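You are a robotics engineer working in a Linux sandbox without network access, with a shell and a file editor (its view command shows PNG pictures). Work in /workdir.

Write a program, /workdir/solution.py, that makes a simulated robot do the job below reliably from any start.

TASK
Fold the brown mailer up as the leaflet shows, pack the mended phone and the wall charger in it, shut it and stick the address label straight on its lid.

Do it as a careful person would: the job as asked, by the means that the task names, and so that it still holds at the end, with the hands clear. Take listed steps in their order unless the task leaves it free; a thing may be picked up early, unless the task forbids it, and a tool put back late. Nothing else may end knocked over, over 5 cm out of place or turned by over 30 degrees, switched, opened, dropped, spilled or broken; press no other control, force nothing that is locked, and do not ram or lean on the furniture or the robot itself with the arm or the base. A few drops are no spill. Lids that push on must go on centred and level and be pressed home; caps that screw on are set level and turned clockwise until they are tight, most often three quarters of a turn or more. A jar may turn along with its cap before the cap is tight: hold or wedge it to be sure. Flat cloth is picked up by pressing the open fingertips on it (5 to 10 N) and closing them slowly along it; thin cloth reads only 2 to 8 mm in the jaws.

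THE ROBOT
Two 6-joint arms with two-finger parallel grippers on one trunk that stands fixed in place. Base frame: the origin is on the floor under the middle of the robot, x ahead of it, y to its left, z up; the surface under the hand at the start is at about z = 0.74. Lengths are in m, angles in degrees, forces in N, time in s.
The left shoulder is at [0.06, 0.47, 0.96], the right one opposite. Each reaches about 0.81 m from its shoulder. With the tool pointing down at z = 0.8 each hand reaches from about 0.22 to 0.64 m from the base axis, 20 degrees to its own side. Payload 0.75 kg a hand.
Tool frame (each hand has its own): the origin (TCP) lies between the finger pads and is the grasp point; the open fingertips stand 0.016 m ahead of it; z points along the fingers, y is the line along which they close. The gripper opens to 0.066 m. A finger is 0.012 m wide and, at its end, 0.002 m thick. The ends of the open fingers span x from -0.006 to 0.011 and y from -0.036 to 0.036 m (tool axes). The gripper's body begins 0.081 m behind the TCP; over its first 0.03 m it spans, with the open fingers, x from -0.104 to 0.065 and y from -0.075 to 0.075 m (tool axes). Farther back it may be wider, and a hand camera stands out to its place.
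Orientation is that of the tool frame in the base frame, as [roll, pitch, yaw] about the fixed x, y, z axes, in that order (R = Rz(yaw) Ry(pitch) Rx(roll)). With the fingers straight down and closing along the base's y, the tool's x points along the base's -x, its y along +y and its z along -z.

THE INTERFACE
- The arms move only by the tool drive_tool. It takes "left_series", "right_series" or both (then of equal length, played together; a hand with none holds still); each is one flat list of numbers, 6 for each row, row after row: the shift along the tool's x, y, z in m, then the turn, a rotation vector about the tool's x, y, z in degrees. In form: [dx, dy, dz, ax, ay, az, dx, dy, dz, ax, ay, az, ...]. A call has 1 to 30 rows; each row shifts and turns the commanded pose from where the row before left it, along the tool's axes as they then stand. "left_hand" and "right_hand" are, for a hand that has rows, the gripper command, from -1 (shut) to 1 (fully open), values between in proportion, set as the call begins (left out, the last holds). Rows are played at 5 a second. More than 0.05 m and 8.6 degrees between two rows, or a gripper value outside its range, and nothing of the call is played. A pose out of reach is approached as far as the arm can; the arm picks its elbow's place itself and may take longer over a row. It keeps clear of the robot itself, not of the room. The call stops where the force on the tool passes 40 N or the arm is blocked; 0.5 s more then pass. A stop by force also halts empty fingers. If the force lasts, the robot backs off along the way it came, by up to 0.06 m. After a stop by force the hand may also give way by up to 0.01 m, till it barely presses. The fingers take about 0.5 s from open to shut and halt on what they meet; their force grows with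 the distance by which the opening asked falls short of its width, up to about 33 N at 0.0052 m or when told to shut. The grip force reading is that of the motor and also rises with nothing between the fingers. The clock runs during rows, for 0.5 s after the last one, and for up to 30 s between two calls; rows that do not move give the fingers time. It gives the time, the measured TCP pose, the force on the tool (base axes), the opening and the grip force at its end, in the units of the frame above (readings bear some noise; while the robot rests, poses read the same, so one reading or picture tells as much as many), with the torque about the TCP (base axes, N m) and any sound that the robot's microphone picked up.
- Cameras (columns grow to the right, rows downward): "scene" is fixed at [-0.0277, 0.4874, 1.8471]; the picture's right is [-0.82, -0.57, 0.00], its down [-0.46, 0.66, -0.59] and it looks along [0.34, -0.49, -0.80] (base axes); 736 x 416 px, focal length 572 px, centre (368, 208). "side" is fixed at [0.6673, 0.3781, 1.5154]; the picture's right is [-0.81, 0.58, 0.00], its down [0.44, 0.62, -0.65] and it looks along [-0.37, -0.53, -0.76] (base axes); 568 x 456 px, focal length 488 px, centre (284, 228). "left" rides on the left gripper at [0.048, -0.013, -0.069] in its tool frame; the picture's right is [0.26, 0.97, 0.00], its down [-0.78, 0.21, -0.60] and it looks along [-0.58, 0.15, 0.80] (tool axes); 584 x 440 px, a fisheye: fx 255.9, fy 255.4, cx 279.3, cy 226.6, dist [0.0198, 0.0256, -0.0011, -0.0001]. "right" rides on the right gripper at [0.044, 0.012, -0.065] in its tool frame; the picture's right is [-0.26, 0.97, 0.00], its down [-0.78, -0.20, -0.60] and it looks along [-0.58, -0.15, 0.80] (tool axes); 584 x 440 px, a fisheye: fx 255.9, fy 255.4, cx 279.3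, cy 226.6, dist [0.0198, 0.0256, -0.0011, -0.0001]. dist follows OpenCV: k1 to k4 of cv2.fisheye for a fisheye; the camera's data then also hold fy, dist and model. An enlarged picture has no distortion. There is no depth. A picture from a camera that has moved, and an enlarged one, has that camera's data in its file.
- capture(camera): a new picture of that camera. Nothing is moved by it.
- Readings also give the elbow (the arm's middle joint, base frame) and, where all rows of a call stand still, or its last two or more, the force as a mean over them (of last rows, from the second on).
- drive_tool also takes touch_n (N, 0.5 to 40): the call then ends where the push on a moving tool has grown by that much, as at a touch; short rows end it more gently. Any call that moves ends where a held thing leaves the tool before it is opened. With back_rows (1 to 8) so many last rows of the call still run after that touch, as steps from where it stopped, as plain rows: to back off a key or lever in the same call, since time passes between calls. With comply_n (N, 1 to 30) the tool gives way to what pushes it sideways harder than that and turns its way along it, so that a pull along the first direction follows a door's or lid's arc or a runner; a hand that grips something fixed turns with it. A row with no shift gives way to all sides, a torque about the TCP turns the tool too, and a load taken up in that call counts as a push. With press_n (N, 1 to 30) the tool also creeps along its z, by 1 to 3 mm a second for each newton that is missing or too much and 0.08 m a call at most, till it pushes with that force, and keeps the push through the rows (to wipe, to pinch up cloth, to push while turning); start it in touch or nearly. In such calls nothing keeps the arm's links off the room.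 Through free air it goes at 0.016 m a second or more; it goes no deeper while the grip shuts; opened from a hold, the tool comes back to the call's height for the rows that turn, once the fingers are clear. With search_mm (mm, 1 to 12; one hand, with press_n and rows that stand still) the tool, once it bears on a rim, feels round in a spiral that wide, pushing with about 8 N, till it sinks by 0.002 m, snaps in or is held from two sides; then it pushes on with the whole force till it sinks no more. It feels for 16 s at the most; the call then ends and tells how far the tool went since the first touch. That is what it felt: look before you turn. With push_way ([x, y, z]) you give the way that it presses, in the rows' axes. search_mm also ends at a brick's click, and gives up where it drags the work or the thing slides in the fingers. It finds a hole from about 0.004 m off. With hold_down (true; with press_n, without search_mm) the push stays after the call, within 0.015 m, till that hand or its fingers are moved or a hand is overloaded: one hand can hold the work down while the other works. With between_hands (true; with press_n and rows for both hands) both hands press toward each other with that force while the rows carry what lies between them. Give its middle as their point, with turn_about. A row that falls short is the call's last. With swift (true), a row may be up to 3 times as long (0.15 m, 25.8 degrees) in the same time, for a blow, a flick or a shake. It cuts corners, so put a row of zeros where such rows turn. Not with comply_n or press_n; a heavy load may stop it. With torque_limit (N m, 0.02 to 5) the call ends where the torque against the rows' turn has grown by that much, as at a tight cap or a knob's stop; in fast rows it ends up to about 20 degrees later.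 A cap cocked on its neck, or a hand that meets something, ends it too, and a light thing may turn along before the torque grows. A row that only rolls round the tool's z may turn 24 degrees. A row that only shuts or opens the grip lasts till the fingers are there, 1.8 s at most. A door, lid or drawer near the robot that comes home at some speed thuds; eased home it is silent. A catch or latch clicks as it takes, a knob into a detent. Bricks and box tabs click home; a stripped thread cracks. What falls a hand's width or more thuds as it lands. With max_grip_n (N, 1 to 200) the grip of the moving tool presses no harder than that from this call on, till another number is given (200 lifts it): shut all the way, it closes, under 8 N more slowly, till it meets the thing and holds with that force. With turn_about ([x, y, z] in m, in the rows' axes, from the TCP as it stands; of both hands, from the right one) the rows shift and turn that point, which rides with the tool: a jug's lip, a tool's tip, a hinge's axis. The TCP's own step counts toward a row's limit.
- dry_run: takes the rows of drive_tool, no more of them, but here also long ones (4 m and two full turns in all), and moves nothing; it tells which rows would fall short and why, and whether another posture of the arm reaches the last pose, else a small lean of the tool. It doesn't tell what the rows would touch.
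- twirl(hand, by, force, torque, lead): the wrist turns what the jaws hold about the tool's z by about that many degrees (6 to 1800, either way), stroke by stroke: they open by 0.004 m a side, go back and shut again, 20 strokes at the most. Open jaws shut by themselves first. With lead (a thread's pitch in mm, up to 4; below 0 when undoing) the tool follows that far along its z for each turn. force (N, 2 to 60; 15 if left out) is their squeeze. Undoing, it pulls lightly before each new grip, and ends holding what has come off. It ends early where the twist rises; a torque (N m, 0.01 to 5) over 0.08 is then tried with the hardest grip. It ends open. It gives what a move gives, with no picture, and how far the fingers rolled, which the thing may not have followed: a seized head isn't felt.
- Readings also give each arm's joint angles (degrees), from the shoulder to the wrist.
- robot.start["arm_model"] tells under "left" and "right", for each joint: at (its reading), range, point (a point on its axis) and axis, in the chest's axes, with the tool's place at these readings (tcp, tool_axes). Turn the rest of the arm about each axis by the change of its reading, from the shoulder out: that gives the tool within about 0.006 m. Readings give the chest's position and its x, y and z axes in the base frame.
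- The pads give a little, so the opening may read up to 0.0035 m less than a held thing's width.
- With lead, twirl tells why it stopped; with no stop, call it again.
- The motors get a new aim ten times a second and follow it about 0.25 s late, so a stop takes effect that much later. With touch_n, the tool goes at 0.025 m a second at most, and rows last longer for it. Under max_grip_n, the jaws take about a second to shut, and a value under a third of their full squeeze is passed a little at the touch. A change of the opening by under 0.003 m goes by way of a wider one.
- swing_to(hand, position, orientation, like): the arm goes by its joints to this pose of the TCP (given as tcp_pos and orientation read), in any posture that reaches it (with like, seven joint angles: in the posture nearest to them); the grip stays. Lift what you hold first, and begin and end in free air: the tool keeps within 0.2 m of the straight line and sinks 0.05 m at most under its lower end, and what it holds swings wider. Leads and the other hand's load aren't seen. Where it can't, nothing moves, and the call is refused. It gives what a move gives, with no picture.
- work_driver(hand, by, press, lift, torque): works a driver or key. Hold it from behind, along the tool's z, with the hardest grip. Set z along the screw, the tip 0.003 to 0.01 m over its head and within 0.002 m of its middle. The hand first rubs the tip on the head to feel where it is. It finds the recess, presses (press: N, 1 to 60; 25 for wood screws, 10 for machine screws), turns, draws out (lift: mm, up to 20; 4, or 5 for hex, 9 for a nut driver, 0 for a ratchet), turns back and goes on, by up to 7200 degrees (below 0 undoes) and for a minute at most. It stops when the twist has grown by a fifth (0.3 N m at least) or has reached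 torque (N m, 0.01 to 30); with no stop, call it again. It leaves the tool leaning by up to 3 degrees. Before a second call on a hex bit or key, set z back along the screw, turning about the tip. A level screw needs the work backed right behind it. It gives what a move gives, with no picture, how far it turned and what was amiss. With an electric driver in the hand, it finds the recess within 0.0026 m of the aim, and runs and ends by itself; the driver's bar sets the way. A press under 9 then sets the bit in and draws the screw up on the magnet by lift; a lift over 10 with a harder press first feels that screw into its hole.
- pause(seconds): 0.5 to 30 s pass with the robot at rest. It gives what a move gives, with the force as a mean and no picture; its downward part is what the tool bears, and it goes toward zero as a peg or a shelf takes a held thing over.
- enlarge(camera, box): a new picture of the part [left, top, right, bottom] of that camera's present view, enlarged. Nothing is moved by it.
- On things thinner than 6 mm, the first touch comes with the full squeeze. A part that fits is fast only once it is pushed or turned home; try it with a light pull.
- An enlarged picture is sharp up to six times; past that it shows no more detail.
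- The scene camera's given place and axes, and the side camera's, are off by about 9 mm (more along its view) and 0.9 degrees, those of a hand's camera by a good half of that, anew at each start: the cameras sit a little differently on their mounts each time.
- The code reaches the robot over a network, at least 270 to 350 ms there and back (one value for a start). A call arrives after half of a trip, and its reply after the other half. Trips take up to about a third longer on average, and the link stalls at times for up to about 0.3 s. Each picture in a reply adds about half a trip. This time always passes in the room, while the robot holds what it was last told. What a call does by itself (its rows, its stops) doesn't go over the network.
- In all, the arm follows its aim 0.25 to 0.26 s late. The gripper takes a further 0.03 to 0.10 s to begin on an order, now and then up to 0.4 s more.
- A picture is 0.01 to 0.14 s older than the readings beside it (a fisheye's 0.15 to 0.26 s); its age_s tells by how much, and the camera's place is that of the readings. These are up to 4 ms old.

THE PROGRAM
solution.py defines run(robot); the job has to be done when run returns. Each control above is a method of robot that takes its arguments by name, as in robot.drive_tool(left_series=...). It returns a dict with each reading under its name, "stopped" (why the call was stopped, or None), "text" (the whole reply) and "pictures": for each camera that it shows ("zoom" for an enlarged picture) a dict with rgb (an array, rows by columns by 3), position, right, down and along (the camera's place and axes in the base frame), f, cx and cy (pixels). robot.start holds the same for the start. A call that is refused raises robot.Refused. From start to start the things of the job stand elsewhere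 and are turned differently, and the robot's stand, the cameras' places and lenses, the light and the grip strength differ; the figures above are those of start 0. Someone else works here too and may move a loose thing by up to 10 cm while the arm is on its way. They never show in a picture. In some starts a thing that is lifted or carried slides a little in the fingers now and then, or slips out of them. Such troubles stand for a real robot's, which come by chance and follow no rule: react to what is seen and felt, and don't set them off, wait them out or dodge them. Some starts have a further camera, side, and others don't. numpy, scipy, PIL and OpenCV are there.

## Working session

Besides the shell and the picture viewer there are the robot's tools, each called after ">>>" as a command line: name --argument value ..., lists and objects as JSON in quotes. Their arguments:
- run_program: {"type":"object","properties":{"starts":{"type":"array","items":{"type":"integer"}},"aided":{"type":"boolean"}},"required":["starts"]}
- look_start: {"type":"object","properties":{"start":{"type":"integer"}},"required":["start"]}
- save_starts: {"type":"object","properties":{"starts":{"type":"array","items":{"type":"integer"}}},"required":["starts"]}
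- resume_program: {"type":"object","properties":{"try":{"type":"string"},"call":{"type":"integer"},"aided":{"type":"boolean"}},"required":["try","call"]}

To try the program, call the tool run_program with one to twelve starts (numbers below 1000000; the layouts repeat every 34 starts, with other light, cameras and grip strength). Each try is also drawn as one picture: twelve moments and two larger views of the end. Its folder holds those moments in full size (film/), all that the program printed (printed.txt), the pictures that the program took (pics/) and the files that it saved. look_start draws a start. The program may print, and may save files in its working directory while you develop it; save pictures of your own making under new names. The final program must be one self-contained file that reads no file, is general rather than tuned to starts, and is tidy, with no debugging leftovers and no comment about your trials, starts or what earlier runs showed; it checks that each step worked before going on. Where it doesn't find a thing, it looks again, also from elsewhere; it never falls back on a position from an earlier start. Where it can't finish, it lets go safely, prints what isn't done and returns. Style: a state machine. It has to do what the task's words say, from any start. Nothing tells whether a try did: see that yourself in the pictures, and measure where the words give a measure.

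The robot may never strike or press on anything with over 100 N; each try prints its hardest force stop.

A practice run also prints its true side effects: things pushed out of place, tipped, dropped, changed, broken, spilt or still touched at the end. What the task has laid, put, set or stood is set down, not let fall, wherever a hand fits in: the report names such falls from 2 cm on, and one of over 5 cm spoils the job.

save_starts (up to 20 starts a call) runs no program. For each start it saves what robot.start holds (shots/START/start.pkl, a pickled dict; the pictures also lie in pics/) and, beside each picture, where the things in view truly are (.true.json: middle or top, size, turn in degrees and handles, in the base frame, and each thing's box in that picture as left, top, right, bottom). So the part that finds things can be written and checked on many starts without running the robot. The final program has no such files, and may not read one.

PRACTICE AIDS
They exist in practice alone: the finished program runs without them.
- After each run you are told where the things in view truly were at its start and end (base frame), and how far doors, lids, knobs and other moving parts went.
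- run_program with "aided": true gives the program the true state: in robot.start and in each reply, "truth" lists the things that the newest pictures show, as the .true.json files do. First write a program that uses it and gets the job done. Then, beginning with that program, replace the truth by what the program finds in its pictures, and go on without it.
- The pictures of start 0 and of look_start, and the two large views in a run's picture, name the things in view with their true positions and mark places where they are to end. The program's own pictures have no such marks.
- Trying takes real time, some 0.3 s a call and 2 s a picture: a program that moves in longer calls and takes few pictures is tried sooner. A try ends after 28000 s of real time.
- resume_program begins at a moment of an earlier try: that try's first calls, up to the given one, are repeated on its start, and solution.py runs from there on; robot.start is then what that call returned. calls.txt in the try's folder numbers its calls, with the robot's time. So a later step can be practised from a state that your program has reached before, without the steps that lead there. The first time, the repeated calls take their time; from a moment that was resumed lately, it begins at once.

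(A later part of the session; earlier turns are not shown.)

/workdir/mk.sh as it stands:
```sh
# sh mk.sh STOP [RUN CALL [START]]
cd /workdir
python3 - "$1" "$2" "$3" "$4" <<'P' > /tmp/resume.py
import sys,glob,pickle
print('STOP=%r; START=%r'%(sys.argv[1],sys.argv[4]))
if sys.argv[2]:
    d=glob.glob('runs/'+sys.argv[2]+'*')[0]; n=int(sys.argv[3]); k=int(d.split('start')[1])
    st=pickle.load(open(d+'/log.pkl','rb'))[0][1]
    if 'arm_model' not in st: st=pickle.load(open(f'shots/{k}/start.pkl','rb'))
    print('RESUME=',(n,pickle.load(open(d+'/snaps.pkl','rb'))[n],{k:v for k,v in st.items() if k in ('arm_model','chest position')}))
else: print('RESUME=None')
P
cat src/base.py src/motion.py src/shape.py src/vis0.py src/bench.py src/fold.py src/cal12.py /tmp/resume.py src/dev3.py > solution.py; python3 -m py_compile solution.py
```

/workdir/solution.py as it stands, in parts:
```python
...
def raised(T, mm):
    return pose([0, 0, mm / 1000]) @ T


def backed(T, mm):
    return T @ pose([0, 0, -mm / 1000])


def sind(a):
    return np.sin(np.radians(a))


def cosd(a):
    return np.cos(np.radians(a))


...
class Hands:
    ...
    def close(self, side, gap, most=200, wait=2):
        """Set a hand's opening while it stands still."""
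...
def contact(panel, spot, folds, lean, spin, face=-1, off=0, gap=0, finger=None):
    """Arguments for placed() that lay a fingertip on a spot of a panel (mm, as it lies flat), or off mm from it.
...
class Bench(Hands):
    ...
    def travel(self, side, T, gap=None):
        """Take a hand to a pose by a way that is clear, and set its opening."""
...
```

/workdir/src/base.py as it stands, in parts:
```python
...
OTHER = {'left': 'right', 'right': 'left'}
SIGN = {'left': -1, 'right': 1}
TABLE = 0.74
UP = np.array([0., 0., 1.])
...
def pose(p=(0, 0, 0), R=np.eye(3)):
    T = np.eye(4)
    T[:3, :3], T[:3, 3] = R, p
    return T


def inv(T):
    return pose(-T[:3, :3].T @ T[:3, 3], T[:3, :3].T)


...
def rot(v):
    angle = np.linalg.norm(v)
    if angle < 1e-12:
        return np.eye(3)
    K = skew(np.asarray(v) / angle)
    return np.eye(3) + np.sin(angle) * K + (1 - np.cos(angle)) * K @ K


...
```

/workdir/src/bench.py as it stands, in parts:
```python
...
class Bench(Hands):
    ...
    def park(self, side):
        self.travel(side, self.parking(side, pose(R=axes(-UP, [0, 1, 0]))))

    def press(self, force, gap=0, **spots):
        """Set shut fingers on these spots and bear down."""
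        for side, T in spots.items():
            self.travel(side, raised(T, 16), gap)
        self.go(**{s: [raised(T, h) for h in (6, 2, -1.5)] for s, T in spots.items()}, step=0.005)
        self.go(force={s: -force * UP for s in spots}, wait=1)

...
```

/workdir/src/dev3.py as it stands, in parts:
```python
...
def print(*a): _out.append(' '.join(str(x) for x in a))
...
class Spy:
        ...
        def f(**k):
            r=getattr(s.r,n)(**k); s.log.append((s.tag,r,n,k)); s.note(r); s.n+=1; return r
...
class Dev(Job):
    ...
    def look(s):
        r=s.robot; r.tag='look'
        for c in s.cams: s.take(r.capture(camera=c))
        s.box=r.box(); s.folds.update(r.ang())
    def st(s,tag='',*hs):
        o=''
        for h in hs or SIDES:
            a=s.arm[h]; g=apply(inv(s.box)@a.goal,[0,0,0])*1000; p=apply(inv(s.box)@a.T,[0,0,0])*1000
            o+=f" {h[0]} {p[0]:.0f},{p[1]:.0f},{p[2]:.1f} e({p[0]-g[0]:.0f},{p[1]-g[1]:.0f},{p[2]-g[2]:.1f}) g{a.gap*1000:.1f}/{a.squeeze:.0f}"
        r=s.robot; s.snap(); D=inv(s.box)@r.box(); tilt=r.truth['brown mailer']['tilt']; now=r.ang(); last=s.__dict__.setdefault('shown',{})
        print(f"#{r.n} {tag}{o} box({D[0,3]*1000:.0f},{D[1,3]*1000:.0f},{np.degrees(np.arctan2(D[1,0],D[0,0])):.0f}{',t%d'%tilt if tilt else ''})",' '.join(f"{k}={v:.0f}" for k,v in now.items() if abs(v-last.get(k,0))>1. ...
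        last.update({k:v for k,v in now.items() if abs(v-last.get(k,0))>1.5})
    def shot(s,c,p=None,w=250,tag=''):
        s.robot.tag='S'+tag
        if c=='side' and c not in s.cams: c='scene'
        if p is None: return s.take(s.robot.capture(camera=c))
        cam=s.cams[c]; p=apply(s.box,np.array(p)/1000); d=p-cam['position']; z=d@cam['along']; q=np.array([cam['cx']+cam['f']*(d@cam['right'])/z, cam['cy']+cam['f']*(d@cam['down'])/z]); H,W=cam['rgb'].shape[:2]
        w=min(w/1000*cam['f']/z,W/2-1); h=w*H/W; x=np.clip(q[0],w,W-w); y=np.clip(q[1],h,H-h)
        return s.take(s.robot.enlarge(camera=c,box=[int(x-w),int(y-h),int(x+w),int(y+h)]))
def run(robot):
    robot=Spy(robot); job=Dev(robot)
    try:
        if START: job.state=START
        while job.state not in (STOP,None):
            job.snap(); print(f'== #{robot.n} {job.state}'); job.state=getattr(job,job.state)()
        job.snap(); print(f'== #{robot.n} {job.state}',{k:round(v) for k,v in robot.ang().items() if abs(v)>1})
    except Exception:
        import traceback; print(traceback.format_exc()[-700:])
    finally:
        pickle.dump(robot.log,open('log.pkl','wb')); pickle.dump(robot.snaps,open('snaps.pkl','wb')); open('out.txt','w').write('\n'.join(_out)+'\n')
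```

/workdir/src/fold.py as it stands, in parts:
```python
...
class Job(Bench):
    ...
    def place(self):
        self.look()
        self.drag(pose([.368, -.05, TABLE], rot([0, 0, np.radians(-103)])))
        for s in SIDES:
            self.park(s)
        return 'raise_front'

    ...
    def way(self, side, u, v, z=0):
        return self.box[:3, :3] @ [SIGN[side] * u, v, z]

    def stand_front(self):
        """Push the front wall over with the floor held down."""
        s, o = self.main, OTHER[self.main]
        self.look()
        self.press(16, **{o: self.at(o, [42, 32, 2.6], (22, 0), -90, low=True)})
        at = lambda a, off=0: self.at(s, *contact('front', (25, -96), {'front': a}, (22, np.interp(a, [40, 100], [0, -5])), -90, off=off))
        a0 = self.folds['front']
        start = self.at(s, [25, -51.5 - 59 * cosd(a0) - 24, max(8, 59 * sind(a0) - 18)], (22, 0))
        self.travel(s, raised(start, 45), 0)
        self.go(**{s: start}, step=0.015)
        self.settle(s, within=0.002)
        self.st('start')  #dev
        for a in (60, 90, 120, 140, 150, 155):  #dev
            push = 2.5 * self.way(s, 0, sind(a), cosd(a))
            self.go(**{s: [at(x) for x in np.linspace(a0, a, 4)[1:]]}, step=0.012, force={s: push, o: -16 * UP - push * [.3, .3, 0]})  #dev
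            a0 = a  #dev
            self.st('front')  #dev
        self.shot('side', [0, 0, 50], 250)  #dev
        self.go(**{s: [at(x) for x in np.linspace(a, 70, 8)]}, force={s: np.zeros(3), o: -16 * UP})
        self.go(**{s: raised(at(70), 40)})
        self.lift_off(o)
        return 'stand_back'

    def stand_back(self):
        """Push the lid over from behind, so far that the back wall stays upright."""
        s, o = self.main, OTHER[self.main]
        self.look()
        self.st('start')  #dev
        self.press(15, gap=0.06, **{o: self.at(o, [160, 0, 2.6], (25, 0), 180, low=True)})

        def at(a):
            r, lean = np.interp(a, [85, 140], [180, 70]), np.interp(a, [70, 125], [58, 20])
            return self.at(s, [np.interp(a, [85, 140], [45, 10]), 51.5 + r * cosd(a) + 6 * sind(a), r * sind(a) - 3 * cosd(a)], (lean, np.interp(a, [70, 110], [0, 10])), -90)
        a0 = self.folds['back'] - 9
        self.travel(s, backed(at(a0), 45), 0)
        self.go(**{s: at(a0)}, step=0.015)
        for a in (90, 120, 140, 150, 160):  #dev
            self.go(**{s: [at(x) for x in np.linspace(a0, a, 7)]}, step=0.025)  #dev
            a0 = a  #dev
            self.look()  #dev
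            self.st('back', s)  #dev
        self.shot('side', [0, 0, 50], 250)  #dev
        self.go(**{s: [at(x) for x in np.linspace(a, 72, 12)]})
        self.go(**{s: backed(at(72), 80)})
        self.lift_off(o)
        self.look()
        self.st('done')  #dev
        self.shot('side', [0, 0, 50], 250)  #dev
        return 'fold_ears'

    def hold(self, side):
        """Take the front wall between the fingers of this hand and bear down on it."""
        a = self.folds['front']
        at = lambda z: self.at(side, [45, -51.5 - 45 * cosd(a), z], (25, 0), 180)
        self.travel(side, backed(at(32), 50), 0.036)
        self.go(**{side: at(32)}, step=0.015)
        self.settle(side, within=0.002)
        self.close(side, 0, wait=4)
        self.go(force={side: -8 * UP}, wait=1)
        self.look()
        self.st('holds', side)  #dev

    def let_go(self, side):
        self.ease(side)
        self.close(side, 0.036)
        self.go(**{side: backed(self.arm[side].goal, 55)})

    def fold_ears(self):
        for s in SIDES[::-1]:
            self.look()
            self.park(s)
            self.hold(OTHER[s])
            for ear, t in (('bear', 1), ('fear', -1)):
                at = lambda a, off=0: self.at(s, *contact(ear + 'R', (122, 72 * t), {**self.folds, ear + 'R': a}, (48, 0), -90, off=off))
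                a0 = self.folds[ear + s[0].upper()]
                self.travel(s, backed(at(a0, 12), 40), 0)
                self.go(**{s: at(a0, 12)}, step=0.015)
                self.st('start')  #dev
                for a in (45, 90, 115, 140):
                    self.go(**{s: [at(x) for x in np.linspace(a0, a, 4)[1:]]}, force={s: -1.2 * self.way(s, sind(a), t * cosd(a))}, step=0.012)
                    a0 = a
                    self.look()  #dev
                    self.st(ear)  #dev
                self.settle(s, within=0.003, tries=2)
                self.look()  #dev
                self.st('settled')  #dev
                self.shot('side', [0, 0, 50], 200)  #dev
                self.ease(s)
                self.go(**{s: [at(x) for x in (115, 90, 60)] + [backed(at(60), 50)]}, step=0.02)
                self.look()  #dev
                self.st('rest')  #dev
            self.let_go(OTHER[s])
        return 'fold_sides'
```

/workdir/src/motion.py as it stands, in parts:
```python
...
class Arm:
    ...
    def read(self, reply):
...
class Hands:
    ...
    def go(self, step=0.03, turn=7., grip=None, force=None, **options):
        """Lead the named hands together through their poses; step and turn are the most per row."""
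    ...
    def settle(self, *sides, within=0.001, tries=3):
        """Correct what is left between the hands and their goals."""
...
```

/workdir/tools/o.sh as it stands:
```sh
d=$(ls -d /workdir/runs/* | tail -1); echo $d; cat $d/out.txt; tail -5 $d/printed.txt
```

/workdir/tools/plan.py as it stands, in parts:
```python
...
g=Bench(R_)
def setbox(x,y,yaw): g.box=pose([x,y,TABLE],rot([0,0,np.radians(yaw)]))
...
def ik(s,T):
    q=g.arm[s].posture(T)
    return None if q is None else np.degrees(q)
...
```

```bash
cd /workdir; sh tools/o.sh
```

```text
/workdir/runs/042_start12
== #36 crease_back
#44 held l -43,97,1.8 e(2,2,-0.9) g0.0/26 r 25,-54,12.1 e(-3,8,5.4) g3.4/9 box(-0,-0,0,t1) front=81
#45 tipped l -45,100,1.6 e(0,5,-1.0) g0.0/26 r 21,41,112.4 e(-3,0,9.0) g3.4/9 box(-3,46,0,t82) back=82 front=13
#49 lowered l -108,59,111.2 e(2,-1,1.2) g0.0/26 r 22,-42,9.6 e(-3,10,8.6) g3.4/9 box(-3,11,0) back=33 front=82
== #54 stand_front
#63 start l -40,32,1.7 e(2,-0,-0.1) g0.0/25 r 24,-119,22.0 e(-1,0,0.3) g0.0/18 box(0,1,0) front=42
#64 front l -40,32,1.7 e(2,0,-0.1) g0.0/26 r 24,-91,29.0 e(-1,7,3.2) g0.0/17 box(0,1,0) front=66
#65 front l -40,32,1.7 e(2,0,-0.1) g0.0/26 r 25,-61,45.3 e(-0,3,-0.5) g0.0/18 box(0,1,0) front=91
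#66 front l -40,32,1.7 e(2,0,-0.1) g0.0/26 r 24,-33,43.0 e(-1,2,0.2) g0.0/18 box(0,1,0) front=120
#67 front l -40,32,1.7 e(2,0,-0.1) g0.0/26 r 24,-21,34.8 e(-1,-1,1.2) g0.0/18 box(0,1,0) fearL=-2 front=136 fearR=-2
#68 front l -40,32,1.7 e(2,0,-0.1) g0.0/26 r 19,-18,31.6 e(-6,-3,4.5) g0.0/18 box(0,1,0) fearL=-12 front=141 fearR=-12
#69 front l -40,32,1.6 e(2,0,-0.2) g0.0/26 r 16,-17,30.0 e(-9,-4,6.6) g0.0/18 box(0,1,0) fearL=-18 front=143 fearR=-18
== #74 stand_back
#76 start l -40,31,27.8 e(0,-0,1.1) g0.0/25 r 21,-88,78.2 e(-3,-0,2.4) g0.0/18 box(0,0,0) fearL=-6 front=80 fearR=-6
line 899, in run
    job.snap(); print(f'== #{robot.n} {job.state}'); job.state=getattr(job,job.state)()
                                                               ~~~~~~~~~~~~~~~~~~~~~~^^
  File "solution.py", line 766, in stand_back
    self.go(**{s: at(a0)}, step=0.015)
    ~~~~~~~^^^^^^^^^^^^^^^^^^^^^^^^^^^
  File "solution.py", line 256, in go
    return self.lead({s: self.arm[s].along(path) for s, path in paths.items()}, grip, force, **options)
                         ~~~~~~~~~~~~~~~~~^^^^^^
  File "solution.py", line 209, in along
    raise Trouble(f'the {self.side} hand cannot reach {np.round(T[:3, 3], 3)}')
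<run_path>.Trouble: the right hand cannot reach [ 0.611 -0.079  0.815]
```

```bash
cd /workdir; python3 - <<'E'
s=open('src/fold.py').read()
s=s.replace('''        self.st('start')  #dev
        self.press(15, gap=0.06''','''        self.park(o)
        self.hold(s)
        self.shift(s, .315, -.04, -96)
        self.let_go(s)
        self.look()
        self.press(15, gap=0.06''')
s=s.replace('''    def let_go(self''','''    def shift(self, side, x, y, yaw):
        grasp = inv(self.box) @ self.arm[side].T
        self.go(**{side: pose([x, y, TABLE], rot([0, 0, np.radians(yaw)])) @ grasp}, step=0.015, force={side: -UP})
        self.settle(side, within=0.003, tries=2)
        self.look()
        self.st('shifted', side)  #dev

    def let_go(self''')
s=s.replace('''        for a in (90, 120, 140, 150, 160):  #dev
            self.go(**{s: [at(x) for x in np.linspace(a0, a, 7)]}''','''        for a in (90, 120, 140, 155):  #dev
            self.go(**{s: [at(x) for x in np.linspace(a0, a, 7)]}''')
s=s.replace('''            self.hold(OTHER[s])
''','''            self.hold(OTHER[s])
            self.shift(OTHER[s], .35, -.02, -90)
            self.go(force={OTHER[s]: -8 * UP}, wait=1)
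''')
s=s.replace('''        self.go(force={side: -8 * UP}, wait=1)
        self.look()
        self.st('holds', side)''','''        self.look()
        self.st('holds', side)''')
open('src/fold.py','w').write(s)
E
sh mk.sh fold_sides 042 74
```

```text
(no output)
```

>>> resume_program --try "runs/042_start12" --call 74 --aided true

```text
start 12: the program ran to its end; ended at 277 s after 122 calls; force stops 1, the hardest at 40 N; side effects: rp mailer front is still touched; picture: runs/043_start12/film.png
truly, at the start (base frame, m): brown mailer middle [0.332, -0.066, 0.741], turned -85.0 degrees; mended phone middle [0.288, -0.341, 0.748], turned -37.0 degrees; brown mailer inside top [0.336, -0.066, 0.743], turned -85.0 degrees; wall charger middle [0.555, -0.262, 0.749], turned -54.0 degrees; address label middle [0.515, 0.187, 0.815], turned -56.0 degrees; brown mailer left outer wall middle [0.321, 0.051, 0.741], turned to -0.0 degrees (shut 90.0, open 0.0); brown mailer left wall top middle [0.318, 0.084, 0.741], turned to -0.0 degrees (shut 90.0, open 0.0); brown mailer left back ear middle [0.401, 0.048, 0.741], turned to 0.0 degrees (shut 90.0, open 0.0); brown mailer left inner wall middle [0.315, 0.116, 0.741], turned to -0.0 degrees (shut 90.0, open 0.0); brown mailer left front ear middle [0.243, 0.034, 0.741], turned to -0.0 degrees (shut 90.0, open 0.0); brown mailer left lid wing middle [0.483, 0.046, 0.741], turned to 0.0 degrees (shut 90.0, open 0.0); brown mailer back wall middle [0.412, -0.059, 0.741], turned to -0.0 degrees (shut 90.0, open 0.0); brown mailer front wall middle [0.251, -0.073, 0.741], turned to 0.0 degrees (shut 90.0, open 0.0); brown mailer right inner wall middle [0.348, -0.248, 0.741], turned to -0.0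 degrees (shut 90.0, open 0.0); brown mailer right wall top middle [0.345, -0.217, 0.741], turned to -0.0 degrees (shut 90.0, open 0.0); brown mailer right outer wall middle [0.342, -0.184, 0.741], turned to -0.0 degrees (shut 90.0, open 0.0)
truly, at the end (base frame, m): brown mailer middle [0.35, -0.019, 0.742], turned -89.0 degrees; mended phone middle [0.288, -0.341, 0.748], turned -37.0 degrees; brown mailer inside top [0.354, -0.019, 0.743], turned -89.0 degrees; wall charger middle [0.555, -0.262, 0.749], turned -54.0 degrees; address label middle [0.518, 0.184, 0.815], turned -54.0 degrees; brown mailer right front ear middle [0.322, -0.108, 0.77], turned to 80.8 degrees (shut 90.0, open 0.0); brown mailer front wall middle [0.298, -0.02, 0.771], turned to 89.5 degrees (shut 90.0, open 0.0); brown mailer left back ear middle [0.412, 0.089, 0.767], turned to -0.8 degrees (shut 90.0, open 0.0); brown mailer left lid wing middle [0.448, 0.081, 0.84], turned to 0.5 degrees (shut 90.0, open 0.0); brown mailer right outer wall middle [0.352, -0.137, 0.742], turned to 0.2 degrees (shut 90.0, open 0.0); brown mailer right back ear middle [0.396, -0.108, 0.776], turned to 77.8 degrees (shut 90.0, open 0.0); brown mailer left wall top middle [0.347, 0.131, 0.742], turned to -0.4 degrees (shut 90.0, open 0.0); brown mailer left inner wall middle [0.347, 0.163, 0.742], turned to 0.4 degrees (shut 90.0, open 0.0); brown mailer left outer wall middle [0.348, 0.099, 0.742], turned to 0.2 degrees (shut 90.0, open 0.0); brown mailer right wall top middle [0.353, -0.17, 0.742], turned to 0.1 degrees (shut 90.0, open 0.0); brown mailer back wall middle [0.415, -0.018, 0.768], turned to 63.7 degrees (shut 90.0, open 0.0)
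truly, parts that move: brown mailer left outer wall turns from 90 (shut) to 0 (open) degrees: -0 at the start, -0.9 to 2.7 on the way, 0.2 at the end; brown mailer left wall top turns from 90 (shut) to 0 (open) degrees: -0 at the start, -1 to 0.1 on the way, -0.4 at the end; brown mailer left back ear turns from 90 (shut) to 0 (open) degrees: 0 at the start, -9.8 to 0.3 on the way, -0.8 at the end; brown mailer left inner wall turns from 90 (shut) to 0 (open) degrees: -0 at the start, -0 to 1.2 on the way, 0.4 at the end; brown mailer left front ear turns from 90 (shut) to 0 (open) degrees: -0 at the start, -19.3 to -0 on the way, -6 at the end; brown mailer left lid wing turns from 90 (shut) to 0 (open) degrees: 0 at the start, 0 to 0.6 on the way, 0.5 at the end; brown mailer back wall turns from 90 (shut) to 0 (open) degrees: -0 at the start, -0 to 141.4 on the way, 63.7 at the end; brown mailer front wall turns from 90 (shut) to 0 (open) degrees: 0 at the start, 0 to 143.6 on the way, 89.5 at the end
```

```bash
cd /workdir; sh tools/o.sh
```

```text
/workdir/runs/043_start12
== #74 stand_back
#84 holds r 46,-51,31.4 e(-0,-2,-0.6) g1.9/33 box(0,0,0) fearL=-6 front=90 fearR=-6
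#88 shifted r 45,-52,31.4 e(-0,0,-0.0) g1.9/33 box(0,0,0) 
#101 back r 42,65,175.6 e(0,8,5.6) g0.0/26 box(0,0,0,t4) outerL=3 back=83 front=80 lid=8 tuck=2
#104 back r 23,11,102.2 e(1,9,5.5) g0.0/26 box(0,0,0) outerL=-0 back=111
#107 back r 7,11,53.3 e(-3,9,6.0) g0.0/26 box(0,0,-0) back=132 lid=3
#110 back r 6,6,44.1 e(-4,15,11.8) g0.0/26 box(0,0,-0) bearL=-8 back=141 bearR=-8
#117 done l -157,0,29.5 e(1,1,0.5) g59.5/0 r 109,123,216.1 e(1,4,1.8) g0.0/26 box(0,0,-0) bearL=-1 back=78 lid=1
== #118 fold_ears
#126 holds l -44,-52,31.0 e(2,0,-1.0) g1.8/33 box(0,0,-0) back=76 front=90
#129 shifted l -44,-52,31.1 e(2,-2,0.1) g1.8/33 box(0,0,0) 
#132 start l -44,-50,31.0 e(2,-1,0.0) g1.8/33 r 114,103,14.5 e(-2,6,3.8) g0.0/26 box(0,1,-0) bearR=-1
#135 bear l -44,-52,31.0 e(2,-1,0.1) g1.8/33 r 113,43,30.8 e(-2,7,4.3) g0.0/25 box(0,0,0,t1) back=87 bearR=33
#138 bear l -44,-52,31.0 e(2,-1,0.0) g1.8/33 r 84,23,27.2 e(-3,8,3.4) g0.0/26 box(0,0,0) bearR=94
#141 bear l -44,-52,31.0 e(2,-1,0.0) g1.8/33 r 72,26,27.3 e(-2,9,3.5) g0.0/26 box(0,0,0) back=81 bearR=122
#144 bear l -43,-52,31.0 e(2,-1,-0.0) g1.8/33 r 59,37,30.4 e(-1,10,4.5) g0.0/26 box(0,0,0) back=65 bearR=142
#148 settled l -43,-52,31.0 e(2,-0,-0.0) g1.8/33 r 60,27,25.6 e(-1,-0,-0.3) g0.0/26 box(0,0,0) back=66 bearR=133
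#153 rest l -44,-51,31.0 e(2,-0,0.0) g1.8/33 r 144,37,66.9 e(-2,5,1.6) g0.0/26 box(0,0,0) back=63 bearR=78
#155 start l -44,-51,31.0 e(2,-0,0.0) g1.8/33 r 118,-78,24.1 e(-1,5,2.3) g0.0/26 box(0,-0,-0) 
#158 fear l -44,-51,31.0 e(2,0,0.0) g1.8/33 r 113,-23,24.4 e(-2,8,2.6) g0.0/26 box(0,0,-0) fearR=52
#161 fear l -44,-51,31.0 e(2,0,0.0) g1.8/33 r 85,-9,25.3 e(-2,5,3.4) g0.0/26 box(0,0,-0) fearR=93
#164 fear l -44,-52,31.0 e(2,0,0.0) g1.8/33 r 71,-11,24.4 e(-3,5,2.5) g0.0/26 box(0,0,-0) fearR=116
#167 fear l -44,-52,31.0 e(2,0,0.0) g1.8/33 r 57,-20,24.8 e(-3,4,2.9) g0.0/25 box(0,0,-0) fearR=139
#171 settled l -43,-52,31.0 e(2,0,0.0) g1.8/33 r 60,-23,22.8 e(-0,1,0.8) g0.0/26 box(0,0,-0) 
#176 rest l -44,-52,30.9 e(2,0,-0.1) g1.8/33 r 144,-13,56.5 e(-1,8,1.1) g0.0/26 box(0,0,0) fearR=81
#189 holds r 45,-52,33.0 e(0,-0,1.0) g1.7/33 box(0,0,0) 
#192 shifted r 46,-52,32.8 e(1,-0,-0.2) g1.7/32 box(0,0,0) 
  STOP stopped in row 3 (left hand): the force on the tool passed its limit at 40 N (the readings are from after the 
s)
           ~~~~~~~~~^^^^^^^^^^^^^^^^^^^^^^^^^^^^^^^^^^^^^^^^^^^^^^^^^^^^^^^^^^^^^^^^^^^^^^^^^^^^^^^^^^^
  File "solution.py", line 277, in lead
    return self.play(commands, wait, options)
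           ~~~~~~~~~^^^^^^^^^^^^^^^^^^^^^^^^^
  File "solution.py", line 297, in play
    self.drive({s: r[i:i + 180] for s, r in rows.items()}, options)
    ~~~~~~~~~~^^^^^^^^^^^^^^^^^^^^^^^^^^^^^^^^^^^^^^^^^^^^^^^^^^^^^
  File "solution.py", line 305, in drive
    raise (Slipped if 'left the tool' in why else Trouble)(why)
<run_path>.Trouble: stopped in row 3 (left hand): the force on the tool passed its limit at 40 N (the readings are from after the stop); the commanded pose is now the measured one
```

```bash
cd /workdir; python3 - <<'E'
s=open('src/fold.py').read()
i=s.index("    def fold_ears(self):")
s=s[:i]+'''    def ears(self, s):
        for ear, t in (('bear', 1), ('fear', -1)):
            at = lambda a, off=0: self.at(s, *contact(ear + 'R', (122, 72 * t), {**self.folds, ear + 'R': a}, (50, 0), -90, off=off))
            a0 = self.folds[ear + s[0].upper()]
            self.travel(s, backed(at(a0, 12), 40), 0)
            self.go(**{s: at(a0, 12)}, step=0.015)
            self.settle(s, within=0.002)
            self.st('start', s)  #dev
            for a in (45, 90, 115, 132):
                self.go(**{s: [at(x) for x in np.linspace(a0, a, 4)[1:]]}, force={s: -1.0 * self.way(s, sind(a), t * cosd(a))}, step=0.012)
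                a0 = a
                self.look()  #dev
                self.st(ear, s)  #dev
                if t > 0:
                    self.folds['back'] = 88
            for a in (110, 85):
                self.go(**{s: at(a)}, force={s: np.zeros(3)}, step=0.02)
                self.look()  #dev
                self.st('out', s)  #dev
            self.go(**{s: backed(at(85), 60)}, step=0.02)
            self.look()  #dev
            self.st('rest', s)  #dev

    def fold_ears(self):
        s = 'right'
        self.look()
        self.park(s)
        self.hold(OTHER[s])
        self.shift(OTHER[s], .35, -.02, -90)
        self.go(force={OTHER[s]: -8 * UP}, wait=1)
        self.ears(s)
        return 'fold_sides'

    def fold_sides(self):
        s = 'right'
        o = OTHER[s]
        self.look()
        home = self.arm[o].goal
        at = lambda a, off=0: self.at(s, *contact('innerR', (188, -8), {'outerR': a}, (np.interp(a, [40, 90], [42, 28]), np.interp(a, [40, 90], [0, -6])), 90, off=off))
        out = lambda T, mm: pose(self.way(s, mm / 1000, 0)) @ T
        self.travel(s, out(at(27), 55), 0)
        self.go(**{o: raised(home, 60)}, force={o: np.zeros(3)}, step=0.015)
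        self.st('lifted')  #dev
        self.shot('side', [80, 0, 50], 200)  #dev
        self.go(**{s: out(at(27), 14)}, step=0.012)
        self.st('under')  #dev
        self.go(**{s: at(45), o: home}, step=0.012)
        self.go(force={o: -8 * UP}, wait=1)
        self.st('lowered')  #dev
        self.shot('side', [80, 0, 50], 200)  #dev
        for a in (70, 92):
            self.go(**{s: [at(a - 12), at(a)]}, force={s: self.way(s, -sind(a), 0, cosd(a))}, step=0.015)
            self.look()  #dev
            self.st('up')  #dev
        self.shot('side', [80, 0, 50], 200)  #dev
        return 'roll'

    def roll(self):
        s = 'right'
        for u, z, lean, gap in ((75, 102, 27, 25), (60, 95, 22, 50), (48, 80, 12, 50), (45, 66, 3, 50), (46, 52, 0, 49), (53, 40, 0, 42), (60, 28, 0, 35), (68, 22, 0, 24)):
            self.go(**{s: self.at(s, [u, -8, z], (lean, -6), 90, (-1, 0), gap)}, grip={s: gap / 1000}, force={s: np.zeros(3)}, step=0.008, max_grip_n=20)
            self.look()  #dev
            self.st('roll', s)  #dev
            if z in (66, 40, 22):  #dev
                self.shot('side', [80, 0, 50], 150)  #dev
        self.go(**{s: self.at(s, [85, -8, 22], (0, -6), 90)}, grip={s: 0}, max_grip_n=20, wait=4)
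        self.look()  #dev
        self.st('squeezed', s)  #dev
        self.shot(s)  #dev
        self.close(s, 0.04)
        self.go(**{s: raised(self.arm[s].goal, 70)})
        self.look()  #dev
        self.st('free', s)  #dev
        self.shot('side', [80, 0, 50], 150)  #dev
        self.shot(s)  #dev
        return 'next'
'''
s=s.replace('''            self.go(**{s: [at(x) for x in np.linspace(a0, a, 7)]}, step=0.025)  #dev
''','''            self.go(**{s: [at(x) for x in np.linspace(a0, a, 7)]}, step=0.025, force={s: np.interp(a, [90, 140], [0.5, 2.5]) * self.way(s, 0, -sind(a), cosd(a))})  #dev
''').replace("for x in np.linspace(a, 72, 12)]})","for x in np.linspace(a, 72, 12)]}, force={s: np.zeros(3)})")
open('src/fold.py','w').write(s)
s=open('src/dev3.py').read()
s=s.replace("import traceback; print(traceback.format_exc()[-700:])","import traceback,sys; print([(f.name,f.lineno) for f in traceback.extract_tb(sys.exc_info()[2])][1:],repr(sys.exc_info()[1])[:200])")
open('src/dev3.py','w').write(s)
E
sh mk.sh next 043 88; cat >> solution.py <<'E'
def probe(self):
    hold,shift,park=Job.hold,Job.shift,Job.park
    Job.hold=Job.shift=Job.park=lambda *a:None
    r=self.stand_back(); Job.hold,Job.shift,Job.park=hold,shift,park
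    return r
Dev.probe=probe; START='probe'
E
```

```text
(no output)
```

>>> resume_program --try "runs/043_start12" --call 88 --aided true

```text
start 12: the program ran to its end; ended at 266 s after 104 calls; force stops 0; side effects: rp mailer front is still touched; rp mailer right inner is still touched; picture: runs/044_start12/film.png
truly, at the start (base frame, m): brown mailer middle [0.332, -0.066, 0.741], turned -85.0 degrees; mended phone middle [0.288, -0.341, 0.748], turned -37.0 degrees; brown mailer inside top [0.336, -0.066, 0.743], turned -85.0 degrees; wall charger middle [0.555, -0.262, 0.749], turned -54.0 degrees; address label middle [0.515, 0.187, 0.815], turned -56.0 degrees; brown mailer left outer wall middle [0.321, 0.051, 0.741], turned to -0.0 degrees (shut 90.0, open 0.0); brown mailer left wall top middle [0.318, 0.084, 0.741], turned to -0.0 degrees (shut 90.0, open 0.0); brown mailer left back ear middle [0.401, 0.048, 0.741], turned to 0.0 degrees (shut 90.0, open 0.0); brown mailer left inner wall middle [0.315, 0.116, 0.741], turned to -0.0 degrees (shut 90.0, open 0.0); brown mailer left front ear middle [0.243, 0.034, 0.741], turned to -0.0 degrees (shut 90.0, open 0.0); brown mailer left lid wing middle [0.483, 0.046, 0.741], turned to 0.0 degrees (shut 90.0, open 0.0); brown mailer back wall middle [0.412, -0.059, 0.741], turned to -0.0 degrees (shut 90.0, open 0.0); brown mailer front wall middle [0.251, -0.073, 0.741], turned to 0.0 degrees (shut 90.0, open 0.0); brown mailer right inner wall middle [0.348, -0.248, 0.741], turned to -0.0 degrees (shut 90.0, open 0.0); brown mailer right wall top middle [0.345, -0.217, 0.741], turned to -0.0 degrees (shut 90.0, open 0.0); brown mailer right outer wall middle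 [0.342, -0.184, 0.741], turned to -0.0 degrees (shut 90.0, open 0.0)
truly, at the end (base frame, m): brown mailer middle [0.354, -0.018, 0.742], turned -91.0 degrees; mended phone middle [0.288, -0.341, 0.748], turned -37.0 degrees; brown mailer inside top [0.358, -0.018, 0.743], turned -91.0 degrees; wall charger middle [0.555, -0.262, 0.749], turned -54.0 degrees; address label middle [0.515, 0.187, 0.815], turned -56.0 degrees; brown mailer right inner wall middle [0.351, -0.18, 0.786], turned to 15.5 degrees (shut 90.0, open 0.0); brown mailer left front ear middle [0.301, 0.091, 0.769], turned to -5.9 degrees (shut 90.0, open 0.0); brown mailer front wall middle [0.302, -0.017, 0.771], turned to 88.7 degrees (shut 90.0, open 0.0); brown mailer right wall top middle [0.351, -0.166, 0.758], turned to 36.2 degrees (shut 90.0, open 0.0); brown mailer left outer wall middle [0.356, 0.1, 0.742], turned to 0.9 degrees (shut 90.0, open 0.0); brown mailer right outer wall middle [0.352, -0.135, 0.749], turned to 12.9 degrees (shut 90.0, open 0.0); brown mailer right front ear middle [0.321, -0.11, 0.771], turned to 69.9 degrees (shut 90.0, open 0.0); brown mailer right back ear middle [0.393, -0.112, 0.775], turned to 68.0 degrees (shut 90.0, open 0.0); brown mailer left wall top middle [0.356, 0.133, 0.742], turned to -0.4 degrees (shut 90.0, open 0.0); brown mailer back wall middle [0.415, -0.019, 0.77], turned to 71.6 degrees (shut 90.0, open 0.0); brown mailer left back ear middle [0.417, 0.089, 0.768], turned to -3.8 degrees (shut 90.0, open 0.0)
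truly, parts that move: brown mailer left outer wall turns from 90 (shut) to 0 (open) degrees: -0 at the start, -0.9 to 2.7 on the way, 0.9 at the end; brown mailer left wall top turns from 90 (shut) to 0 (open) degrees: -0 at the start, -0.9 to 0.1 on the way, -0.4 at the end; brown mailer left back ear turns from 90 (shut) to 0 (open) degrees: 0 at the start, -17.8 to 0.3 on the way, -3.8 at the end; brown mailer left inner wall turns from 90 (shut) to 0 (open) degrees: -0 at the start, -0 to 1.2 on the way, 0.6 at the end; brown mailer left front ear turns from 90 (shut) to 0 (open) degrees: -0 at the start, -6 to -0 on the way, -5.9 at the end; brown mailer left lid wing turns from 90 (shut) to 0 (open) degrees: 0 at the start, 0 to 0.6 on the way, 0.6 at the end; brown mailer back wall turns from 90 (shut) to 0 (open) degrees: -0 at the start, -0 to 145 on the way, 71.6 at the end; brown mailer front wall turns from 90 (shut) to 0 (open) degrees: 0 at the start, 0 to 90.4 on the way, 88.7 at the end
```

```bash
cd /workdir; sh tools/o.sh; python3 tools/mont.py - 2: 3 500
```

```text
/workdir/runs/044_start12
== #88 probe
#103 back r 41,65,174.6 e(-0,6,4.6) g0.2/26 box(0,0,-0,t4) outerL=3 back=84 front=80 lid=8
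#106 back r 21,2,100.9 e(-1,1,4.1) g0.2/26 box(0,0,-0) outerL=-0 back=116
#109 back r 4,1,52.3 e(-6,-1,5.0) g0.2/26 box(0,0,-0) bearL=-3 back=137 bearR=-3 lid=5
#112 back r 4,-5,42.6 e(-6,5,10.3) g0.2/26 box(0,0,-0) bearL=-16 back=144 bearR=-16 lid=14
#119 done l -158,-1,29.2 e(1,0,0.6) g59.3/0 r 111,118,216.3 e(1,3,2.0) g0.2/26 box(0,0,0) bearL=-6 back=81 bearR=-6 lid=1
== #120 fold_ears
#128 holds l -45,-52,31.3 e(2,1,-0.7) g1.8/33 box(0,0,-0) back=79 front=90
#132 shifted l -45,-52,31.2 e(-1,1,-0.1) g1.8/32 box(0,0,0) 
#137 start r 118,94,14.2 e(-0,2,0.7) g0.2/26 box(-1,1,-0) 
#140 bear r 115,34,26.8 e(-1,-1,0.8) g0.2/26 box(0,0,0) back=84 bearR=44
#143 bear r 87,15,23.4 e(-0,0,0.4) g0.2/26 box(0,0,0) bearR=89
#146 bear r 74,18,23.4 e(1,1,0.3) g0.2/26 box(0,0,0) bearR=112
#149 bear r 66,24,23.1 e(1,3,0.2) g0.2/26 box(0,0,0) back=76 bearR=128
#152 out r 78,17,22.2 e(2,1,-0.9) g0.2/26 box(0,0,0) back=74 bearR=103
#155 out r 93,24,31.4 e(1,2,0.1) g0.2/26 box(0,0,0) bearR=82
#158 rest r 138,23,71.2 e(0,-0,0.5) g0.2/25 box(0,0,0) back=72 bearR=68
#162 start r 118,-83,22.1 e(-1,0,0.4) g0.2/26 box(0,0,0) 
#165 fear r 115,-27,22.8 e(0,4,0.9) g0.2/26 box(0,0,0) fearR=47
#168 fear r 87,-11,23.5 e(-0,3,1.5) g0.2/26 box(0,0,0) fearR=89
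#171 fear r 73,-13,23.4 e(-1,3,1.5) g0.2/26 box(0,0,0) fearR=114
#174 fear r 64,-17,23.5 e(-1,3,1.6) g0.2/26 box(0,0,0) fearR=131
#177 out r 76,-10,24.6 e(-1,6,2.7) g0.2/26 box(0,0,0) fearR=106
#180 out r 89,-10,23.9 e(-2,5,2.0) g0.2/25 box(0,0,0) fearR=86
#183 rest r 137,-11,62.0 e(-1,4,1.5) g0.2/26 box(0,0,0) fearR=70
== #183 fold_sides
#187 lifted l -46,-52,90.4 e(-3,4,-0.8) g1.8/33 r 245,-2,19.8 e(-1,6,0.1) g0.2/26 box(-2,-8,1,t34) front=56
#189 under l -47,-51,90.9 e(-4,4,-0.4) g1.8/33 r 207,-1,18.6 e(2,7,-1.1) g0.2/26 box(-3,-8,2,t34) 
#191 lowered l -46,-52,31.0 e(-3,4,-0.3) g1.8/33 r 171,0,60.2 e(-0,8,1.4) g0.2/26 box(-1,0,0) bearL=-4 front=89 innerR=16 topR=36 outerR=13
[('fold_sides', 859), ('go', 256), ('along', 209)] Trouble('the right hand cannot reach [ 0.343 -0.149  0.832]')
4
```

View /workdir/view/a.png

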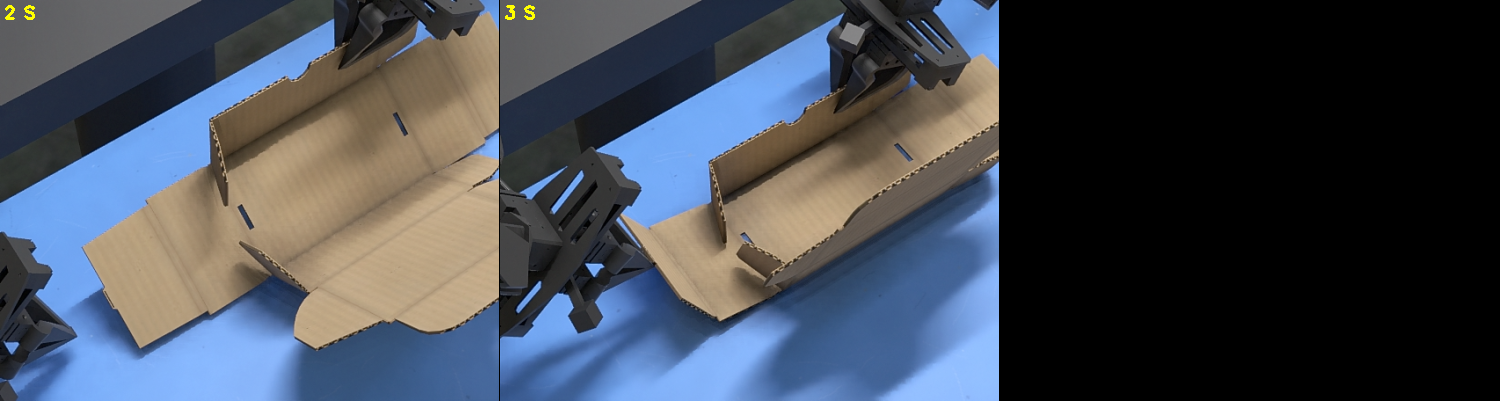

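```bash
cd /workdir; cat > /tmp/t.py <<'E'
exec(open('/workdir/tools/plan.py').read())
s='right'
for x,y,yaw in ((.35,-.02,-90),(.35,-.02,-70),(.35,-.02,-110),(.33,-.12,-90),(.35,.08,-90)):
  setbox(x,y,yaw); print(x,y,yaw)
  for tip,lean,spin in (((175,-15,20),(55,0),0),((175,-15,20),(45,0),90),((150,-10,80),(45,0),45),((95,-8,100),(30,0),90),((95,-8,100),(30,-6),90),((95,-8,100),(15,-6),90),((75,-8,60),(0,-6),90)):
    print('  ',lean,spin,ik(s,g.at(s,tip,lean,spin)),end='')
  print()
E
python3 /tmp/t.py
```

```text
0.35 -0.02 -90
   (55, 0) 0 [  20.   34.  131.   99.   51. -162.]   (45, 0) 90 [ 24.  29. 131.  93.  40. 119.]   (45, 0) 45 [  28.   19.  128.   80.   39. -166.]   (30, 0) 90 [  42.   18.  114.   41.   34. -170.]   (30, -6) 90 [  44.   16.  117.   41.   27. -171.]   (15, -6) 90 [  49.   19.  108.    8.   39. -137.]   (0, -6) 90 [  56.   31.   93.   -6.   52. -121.]
0.35 -0.02 -70
   (55, 0) 0 [  16.   43.  104.   66.   63. -142.]   (45, 0) 90 [ 19.  39. 106.  60.  55. 135.]   (45, 0) 45 [  23.   31.  105.   56.   58. -159.]   (30, 0) 90 None   (30, -6) 90 [ 37.  24. 104.  40.  45. 168.]   (15, -6) 90 [  44.   24.   98.   15.   47. -167.]   (0, -6) 90 [  52.   33.   90.   -4.   52. -145.]
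0.35 -0.02 -110
   (55, 0) 0 None   (45, 0) 90 [ 43.  24. 148. 148.  38.  96.]   (45, 0) 45 None   (30, 0) 90 [  51.   13.  122.   30.   19. -135.]   (30, -6) 90 [  55.   12.  123.   10.   14. -116.]   (15, -6) 90 [  57.   17.  111.   -4.   37. -101.]   (0, -6) 90 [ 59.  32.  93.  -7.  55. -97.]
0.33 -0.12 -90
   (55, 0) 0 [   0.   32.  139.   84.   55. -169.]   (45, 0) 90 [  5.  26. 141.  82.  45. 109.]   (45, 0) 45 None   (30, 0) 90 [ 30.   7. 131.  48.  36. 172.]   (30, -6) 90 [ 32.   5. 134.  51.  29. 167.]   (15, -6) 90 [  40.    6.  127.   14.   33. -151.]   (0, -6) 90 [  49.   18.  117.   -7.   41. -126.]
0.35 0.08 -90
   (55, 0) 0 [  36.   37.  121.  109.   45. -154.]   (45, 0) 90 [ 39.  33. 120.  98.  33. 130.]   (45, 0) 45 [  42.   25.  115.   81.   32. -153.]   (30, 0) 90 [  51.   29.   95.   32.   36. -152.]   (30, -6) 90 [  53.   27.   98.   27.   30. -149.]   (15, -6) 90 [  57.   32.   85.    4.   47. -126.]   (0, -6) 90 [  62.   47.   64.   -6.   66. -116.]
```

```bash
cd /workdir; python3 - <<'E'
s=open('src/fold.py').read()
i=s.index("    def fold_sides(self):"); j=s.index("    def roll(self):")
s=s[:i]+'''    def fold_sides(self):
        s = 'right'
        o = OTHER[s]
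        self.look()
        home = self.arm[o].goal
        lean = lambda a: np.interp(a, [25, 45, 70, 92], [50, 42, 32, 22])
        at = lambda a: self.at(s, *contact('innerR', (186, -12), {'outerR': a}, (lean(a), 0), np.interp(a, [45, 70, 92], [-90, -45, 30])))
        edge = self.box @ pose([-0.212 * SIGN[s], 0, 0])
        rolled = lambda a: edge @ pose(R=rot([0, -SIGN[s] * np.radians(a), 0])) @ inv(edge) @ home
        self.travel(s, self.at(s, [235, -12, 22], (50, 0)), 0)
        self.go(**{o: [rolled(a) for a in (4, 8, 12)]}, force={o: np.zeros(3)})
        self.st('lifted')  #dev
        self.shot('side', [80, 0, 50], 200)  #dev
        self.go(**{s: self.at(s, [182, -12, 22], (50, 0))}, step=0.012)
        self.st('under')  #dev
        self.go(**{s: [at(22), at(30), at(38)], o: [rolled(a) for a in (8, 4, 0)]}, step=0.012)
        self.go(force={o: -8 * UP}, wait=1)
        self.st('lowered')  #dev
        self.shot('side', [80, 0, 50], 200)  #dev
        for a in (65, 92):
            self.go(**{s: [at(a - 18), at(a - 9), at(a)]}, force={s: 0.7 * self.way(s, -sind(a), 0, cosd(a))}, step=0.015)
            self.look()  #dev
            self.st('up')  #dev
        self.shot('side', [80, 0, 50], 200)  #dev
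        return 'roll'

'''+s[j:]
s=s.replace("((75, 102, 27, 25), (60, 95, 22, 50), (48, 80, 12, 50),","((85, 102, 15, 0), (62, 97, 15, 50), (48, 80, 10, 50),")
open('src/fold.py','w').write(s)
E
sh mk.sh next 044 183
```

```text
(no output)
```

>>> resume_program --try "runs/044_start12" --call 183 --aided true

```text
start 12: the program ran to its end; ended at 298 s after 53 calls; force stops 0; side effects: rp mailer front is still touched; picture: runs/045_start12/film.png
truly, at the start (base frame, m): brown mailer middle [0.332, -0.066, 0.741], turned -85.0 degrees; mended phone middle [0.288, -0.341, 0.748], turned -37.0 degrees; brown mailer inside top [0.336, -0.066, 0.743], turned -85.0 degrees; wall charger middle [0.555, -0.262, 0.749], turned -54.0 degrees; address label middle [0.515, 0.187, 0.815], turned -56.0 degrees; brown mailer left outer wall middle [0.321, 0.051, 0.741], turned to -0.0 degrees (shut 90.0, open 0.0); brown mailer left wall top middle [0.318, 0.084, 0.741], turned to -0.0 degrees (shut 90.0, open 0.0); brown mailer left back ear middle [0.401, 0.048, 0.741], turned to 0.0 degrees (shut 90.0, open 0.0); brown mailer left inner wall middle [0.315, 0.116, 0.741], turned to -0.0 degrees (shut 90.0, open 0.0); brown mailer left front ear middle [0.243, 0.034, 0.741], turned to -0.0 degrees (shut 90.0, open 0.0); brown mailer left lid wing middle [0.483, 0.046, 0.741], turned to 0.0 degrees (shut 90.0, open 0.0); brown mailer back wall middle [0.412, -0.059, 0.741], turned to -0.0 degrees (shut 90.0, open 0.0); brown mailer front wall middle [0.251, -0.073, 0.741], turned to 0.0 degrees (shut 90.0, open 0.0); brown mailer right inner wall middle [0.348, -0.248, 0.741], turned to -0.0 degrees (shut 90.0, open 0.0); brown mailer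 right wall top middle [0.345, -0.217, 0.741], turned to -0.0 degrees (shut 90.0, open 0.0); brown mailer right outer wall middle [0.342, -0.184, 0.741], turned to -0.0 degrees (shut 90.0, open 0.0)
truly, at the end (base frame, m): brown mailer middle [0.355, -0.017, 0.741], turned -90.0 degrees; mended phone middle [0.288, -0.341, 0.748], turned -37.0 degrees; brown mailer inside top [0.359, -0.017, 0.743], turned -90.0 degrees; wall charger middle [0.555, -0.262, 0.749], turned -54.0 degrees; address label middle [0.515, 0.187, 0.815], turned -56.0 degrees; brown mailer left front ear middle [0.301, 0.09, 0.77], turned to -6.0 degrees (shut 90.0, open 0.0); brown mailer front wall middle [0.303, -0.017, 0.771], turned to 89.2 degrees (shut 90.0, open 0.0); brown mailer right front ear middle [0.321, -0.115, 0.77], turned to 54.4 degrees (shut 90.0, open 0.0); brown mailer right lid wing middle [0.436, -0.116, 0.846], turned to 0.1 degrees (shut 90.0, open 0.0); brown mailer right back ear middle [0.394, -0.111, 0.774], turned to 66.9 degrees (shut 90.0, open 0.0); brown mailer left outer wall middle [0.355, 0.101, 0.742], turned to 0.9 degrees (shut 90.0, open 0.0); brown mailer right outer wall middle [0.354, -0.135, 0.743], turned to 2.7 degrees (shut 90.0, open 0.0); brown mailer left wall top middle [0.355, 0.134, 0.743], turned to 1.2 degrees (shut 90.0, open 0.0); brown mailer lid middle [0.437, -0.017, 0.846], turned to 0.6 degrees (shut 90.0, open 0.0); brown mailer back wall middle [0.414, -0.017, 0.77], turned to 73.4 degrees (shut 90.0, open 0.0); brown mailer right wall top middle [0.354, -0.168, 0.746], turned to 25.1 degrees (shut 90.0, open 0.0)
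truly, parts that move: brown mailer left outer wall turns from 90 (shut) to 0 (open) degrees: -0 at the start, -0.9 to 5.8 on the way, 0.9 at the end; brown mailer left wall top turns from 90 (shut) to 0 (open) degrees: -0 at the start, -1 to 2.8 on the way, 1.2 at the end; brown mailer left back ear turns from 90 (shut) to 0 (open) degrees: 0 at the start, -18.5 to 0.3 on the way, -5.5 at the end; brown mailer left inner wall turns from 90 (shut) to 0 (open) degrees: -0 at the start, -0 to 2.4 on the way, 2.4 at the end; brown mailer left front ear turns from 90 (shut) to 0 (open) degrees: -0 at the start, -6.1 to -0 on the way, -6 at the end; brown mailer left lid wing turns from 90 (shut) to 0 (open) degrees: 0 at the start, 0 to 0.6 on the way, 0.1 at the end; brown mailer back wall turns from 90 (shut) to 0 (open) degrees: -0 at the start, -0 to 145.3 on the way, 73.4 at the end; brown mailer front wall turns from 90 (shut) to 0 (open) degrees: 0 at the start, 0 to 90 on the way, 89.2 at the end
```

```bash
cd /workdir; sh tools/o.sh; python3 tools/mont.py - : 3 500
```

```text
/workdir/runs/045_start12
== #183 fold_sides
#187 lifted l -54,-53,67.1 e(-1,3,1.3) g1.8/33 r 233,-6,24.5 e(-2,6,2.5) g0.0/25 box(-3,-2,0,t16) outerL=6 topL=3 innerL=2 front=79
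#189 under l -54,-53,67.5 e(-1,3,1.8) g1.8/33 r 180,-7,22.8 e(-2,5,0.8) g0.0/26 box(-3,-2,0,t17) 
#191 lowered l -45,-52,31.7 e(-2,4,0.4) g1.9/33 r 178,-5,44.9 e(-1,7,0.2) g0.0/26 box(-2,2,1) outerL=1 topL=1 front=88 innerR=14 topR=22 outerR=16
#195 up l -44,-53,31.5 e(-2,4,0.3) g2.1/33 r 141,-9,86.4 e(-3,5,2.9) g0.0/26 box(0,0,0) innerR=-1 topR=25 outerR=3
#198 up l -44,-53,31.5 e(-2,4,0.2) g2.1/33 r 90,-9,102.1 e(-3,3,2.9) g0.0/26 box(0,0,0) 
== #199 roll
#202 roll r 84,-3,104.9 e(-0,5,2.9) g0.0/26 box(0,0,0) 
#205 roll r 86,-3,93.0 e(-1,5,2.4) g50.1/0 box(0,0,0) 
#208 roll r 73,-3,78.0 e(0,5,2.3) g50.1/0 box(0,0,0) 
#211 roll r 69,-3,67.0 e(-1,4,2.3) g50.1/0 box(0,0,0) 
#215 roll r 70,-2,54.7 e(-0,5,2.7) g49.1/0 box(0,0,-0) 
#218 roll r 73,-2,42.8 e(-1,6,2.8) g41.8/0 box(0,0,-0) 
#222 roll r 75,-1,31.4 e(-3,7,3.4) g35.4/0 box(0,0,-0) fearR=64
#225 roll r 78,-1,25.0 e(-2,7,3.0) g24.4/0 box(0,0,-0) fearR=60
#229 squeezed r 83,-1,25.1 e(-2,7,3.1) g0.0/26 box(0,0,-0) fearR=58
#234 free r 85,-3,96.3 e(-0,5,4.3) g40.2/0 box(0,0,-0) fearR=54
== #236 next {'topL': 1, 'bearL': -6, 'innerL': 2, 'fearL': -6, 'back': 73, 'front': 89, 'topR': 25, 'outerR': 3, 'fearR': 54, 'bearR': 67, 'tuck': 1}
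9
```

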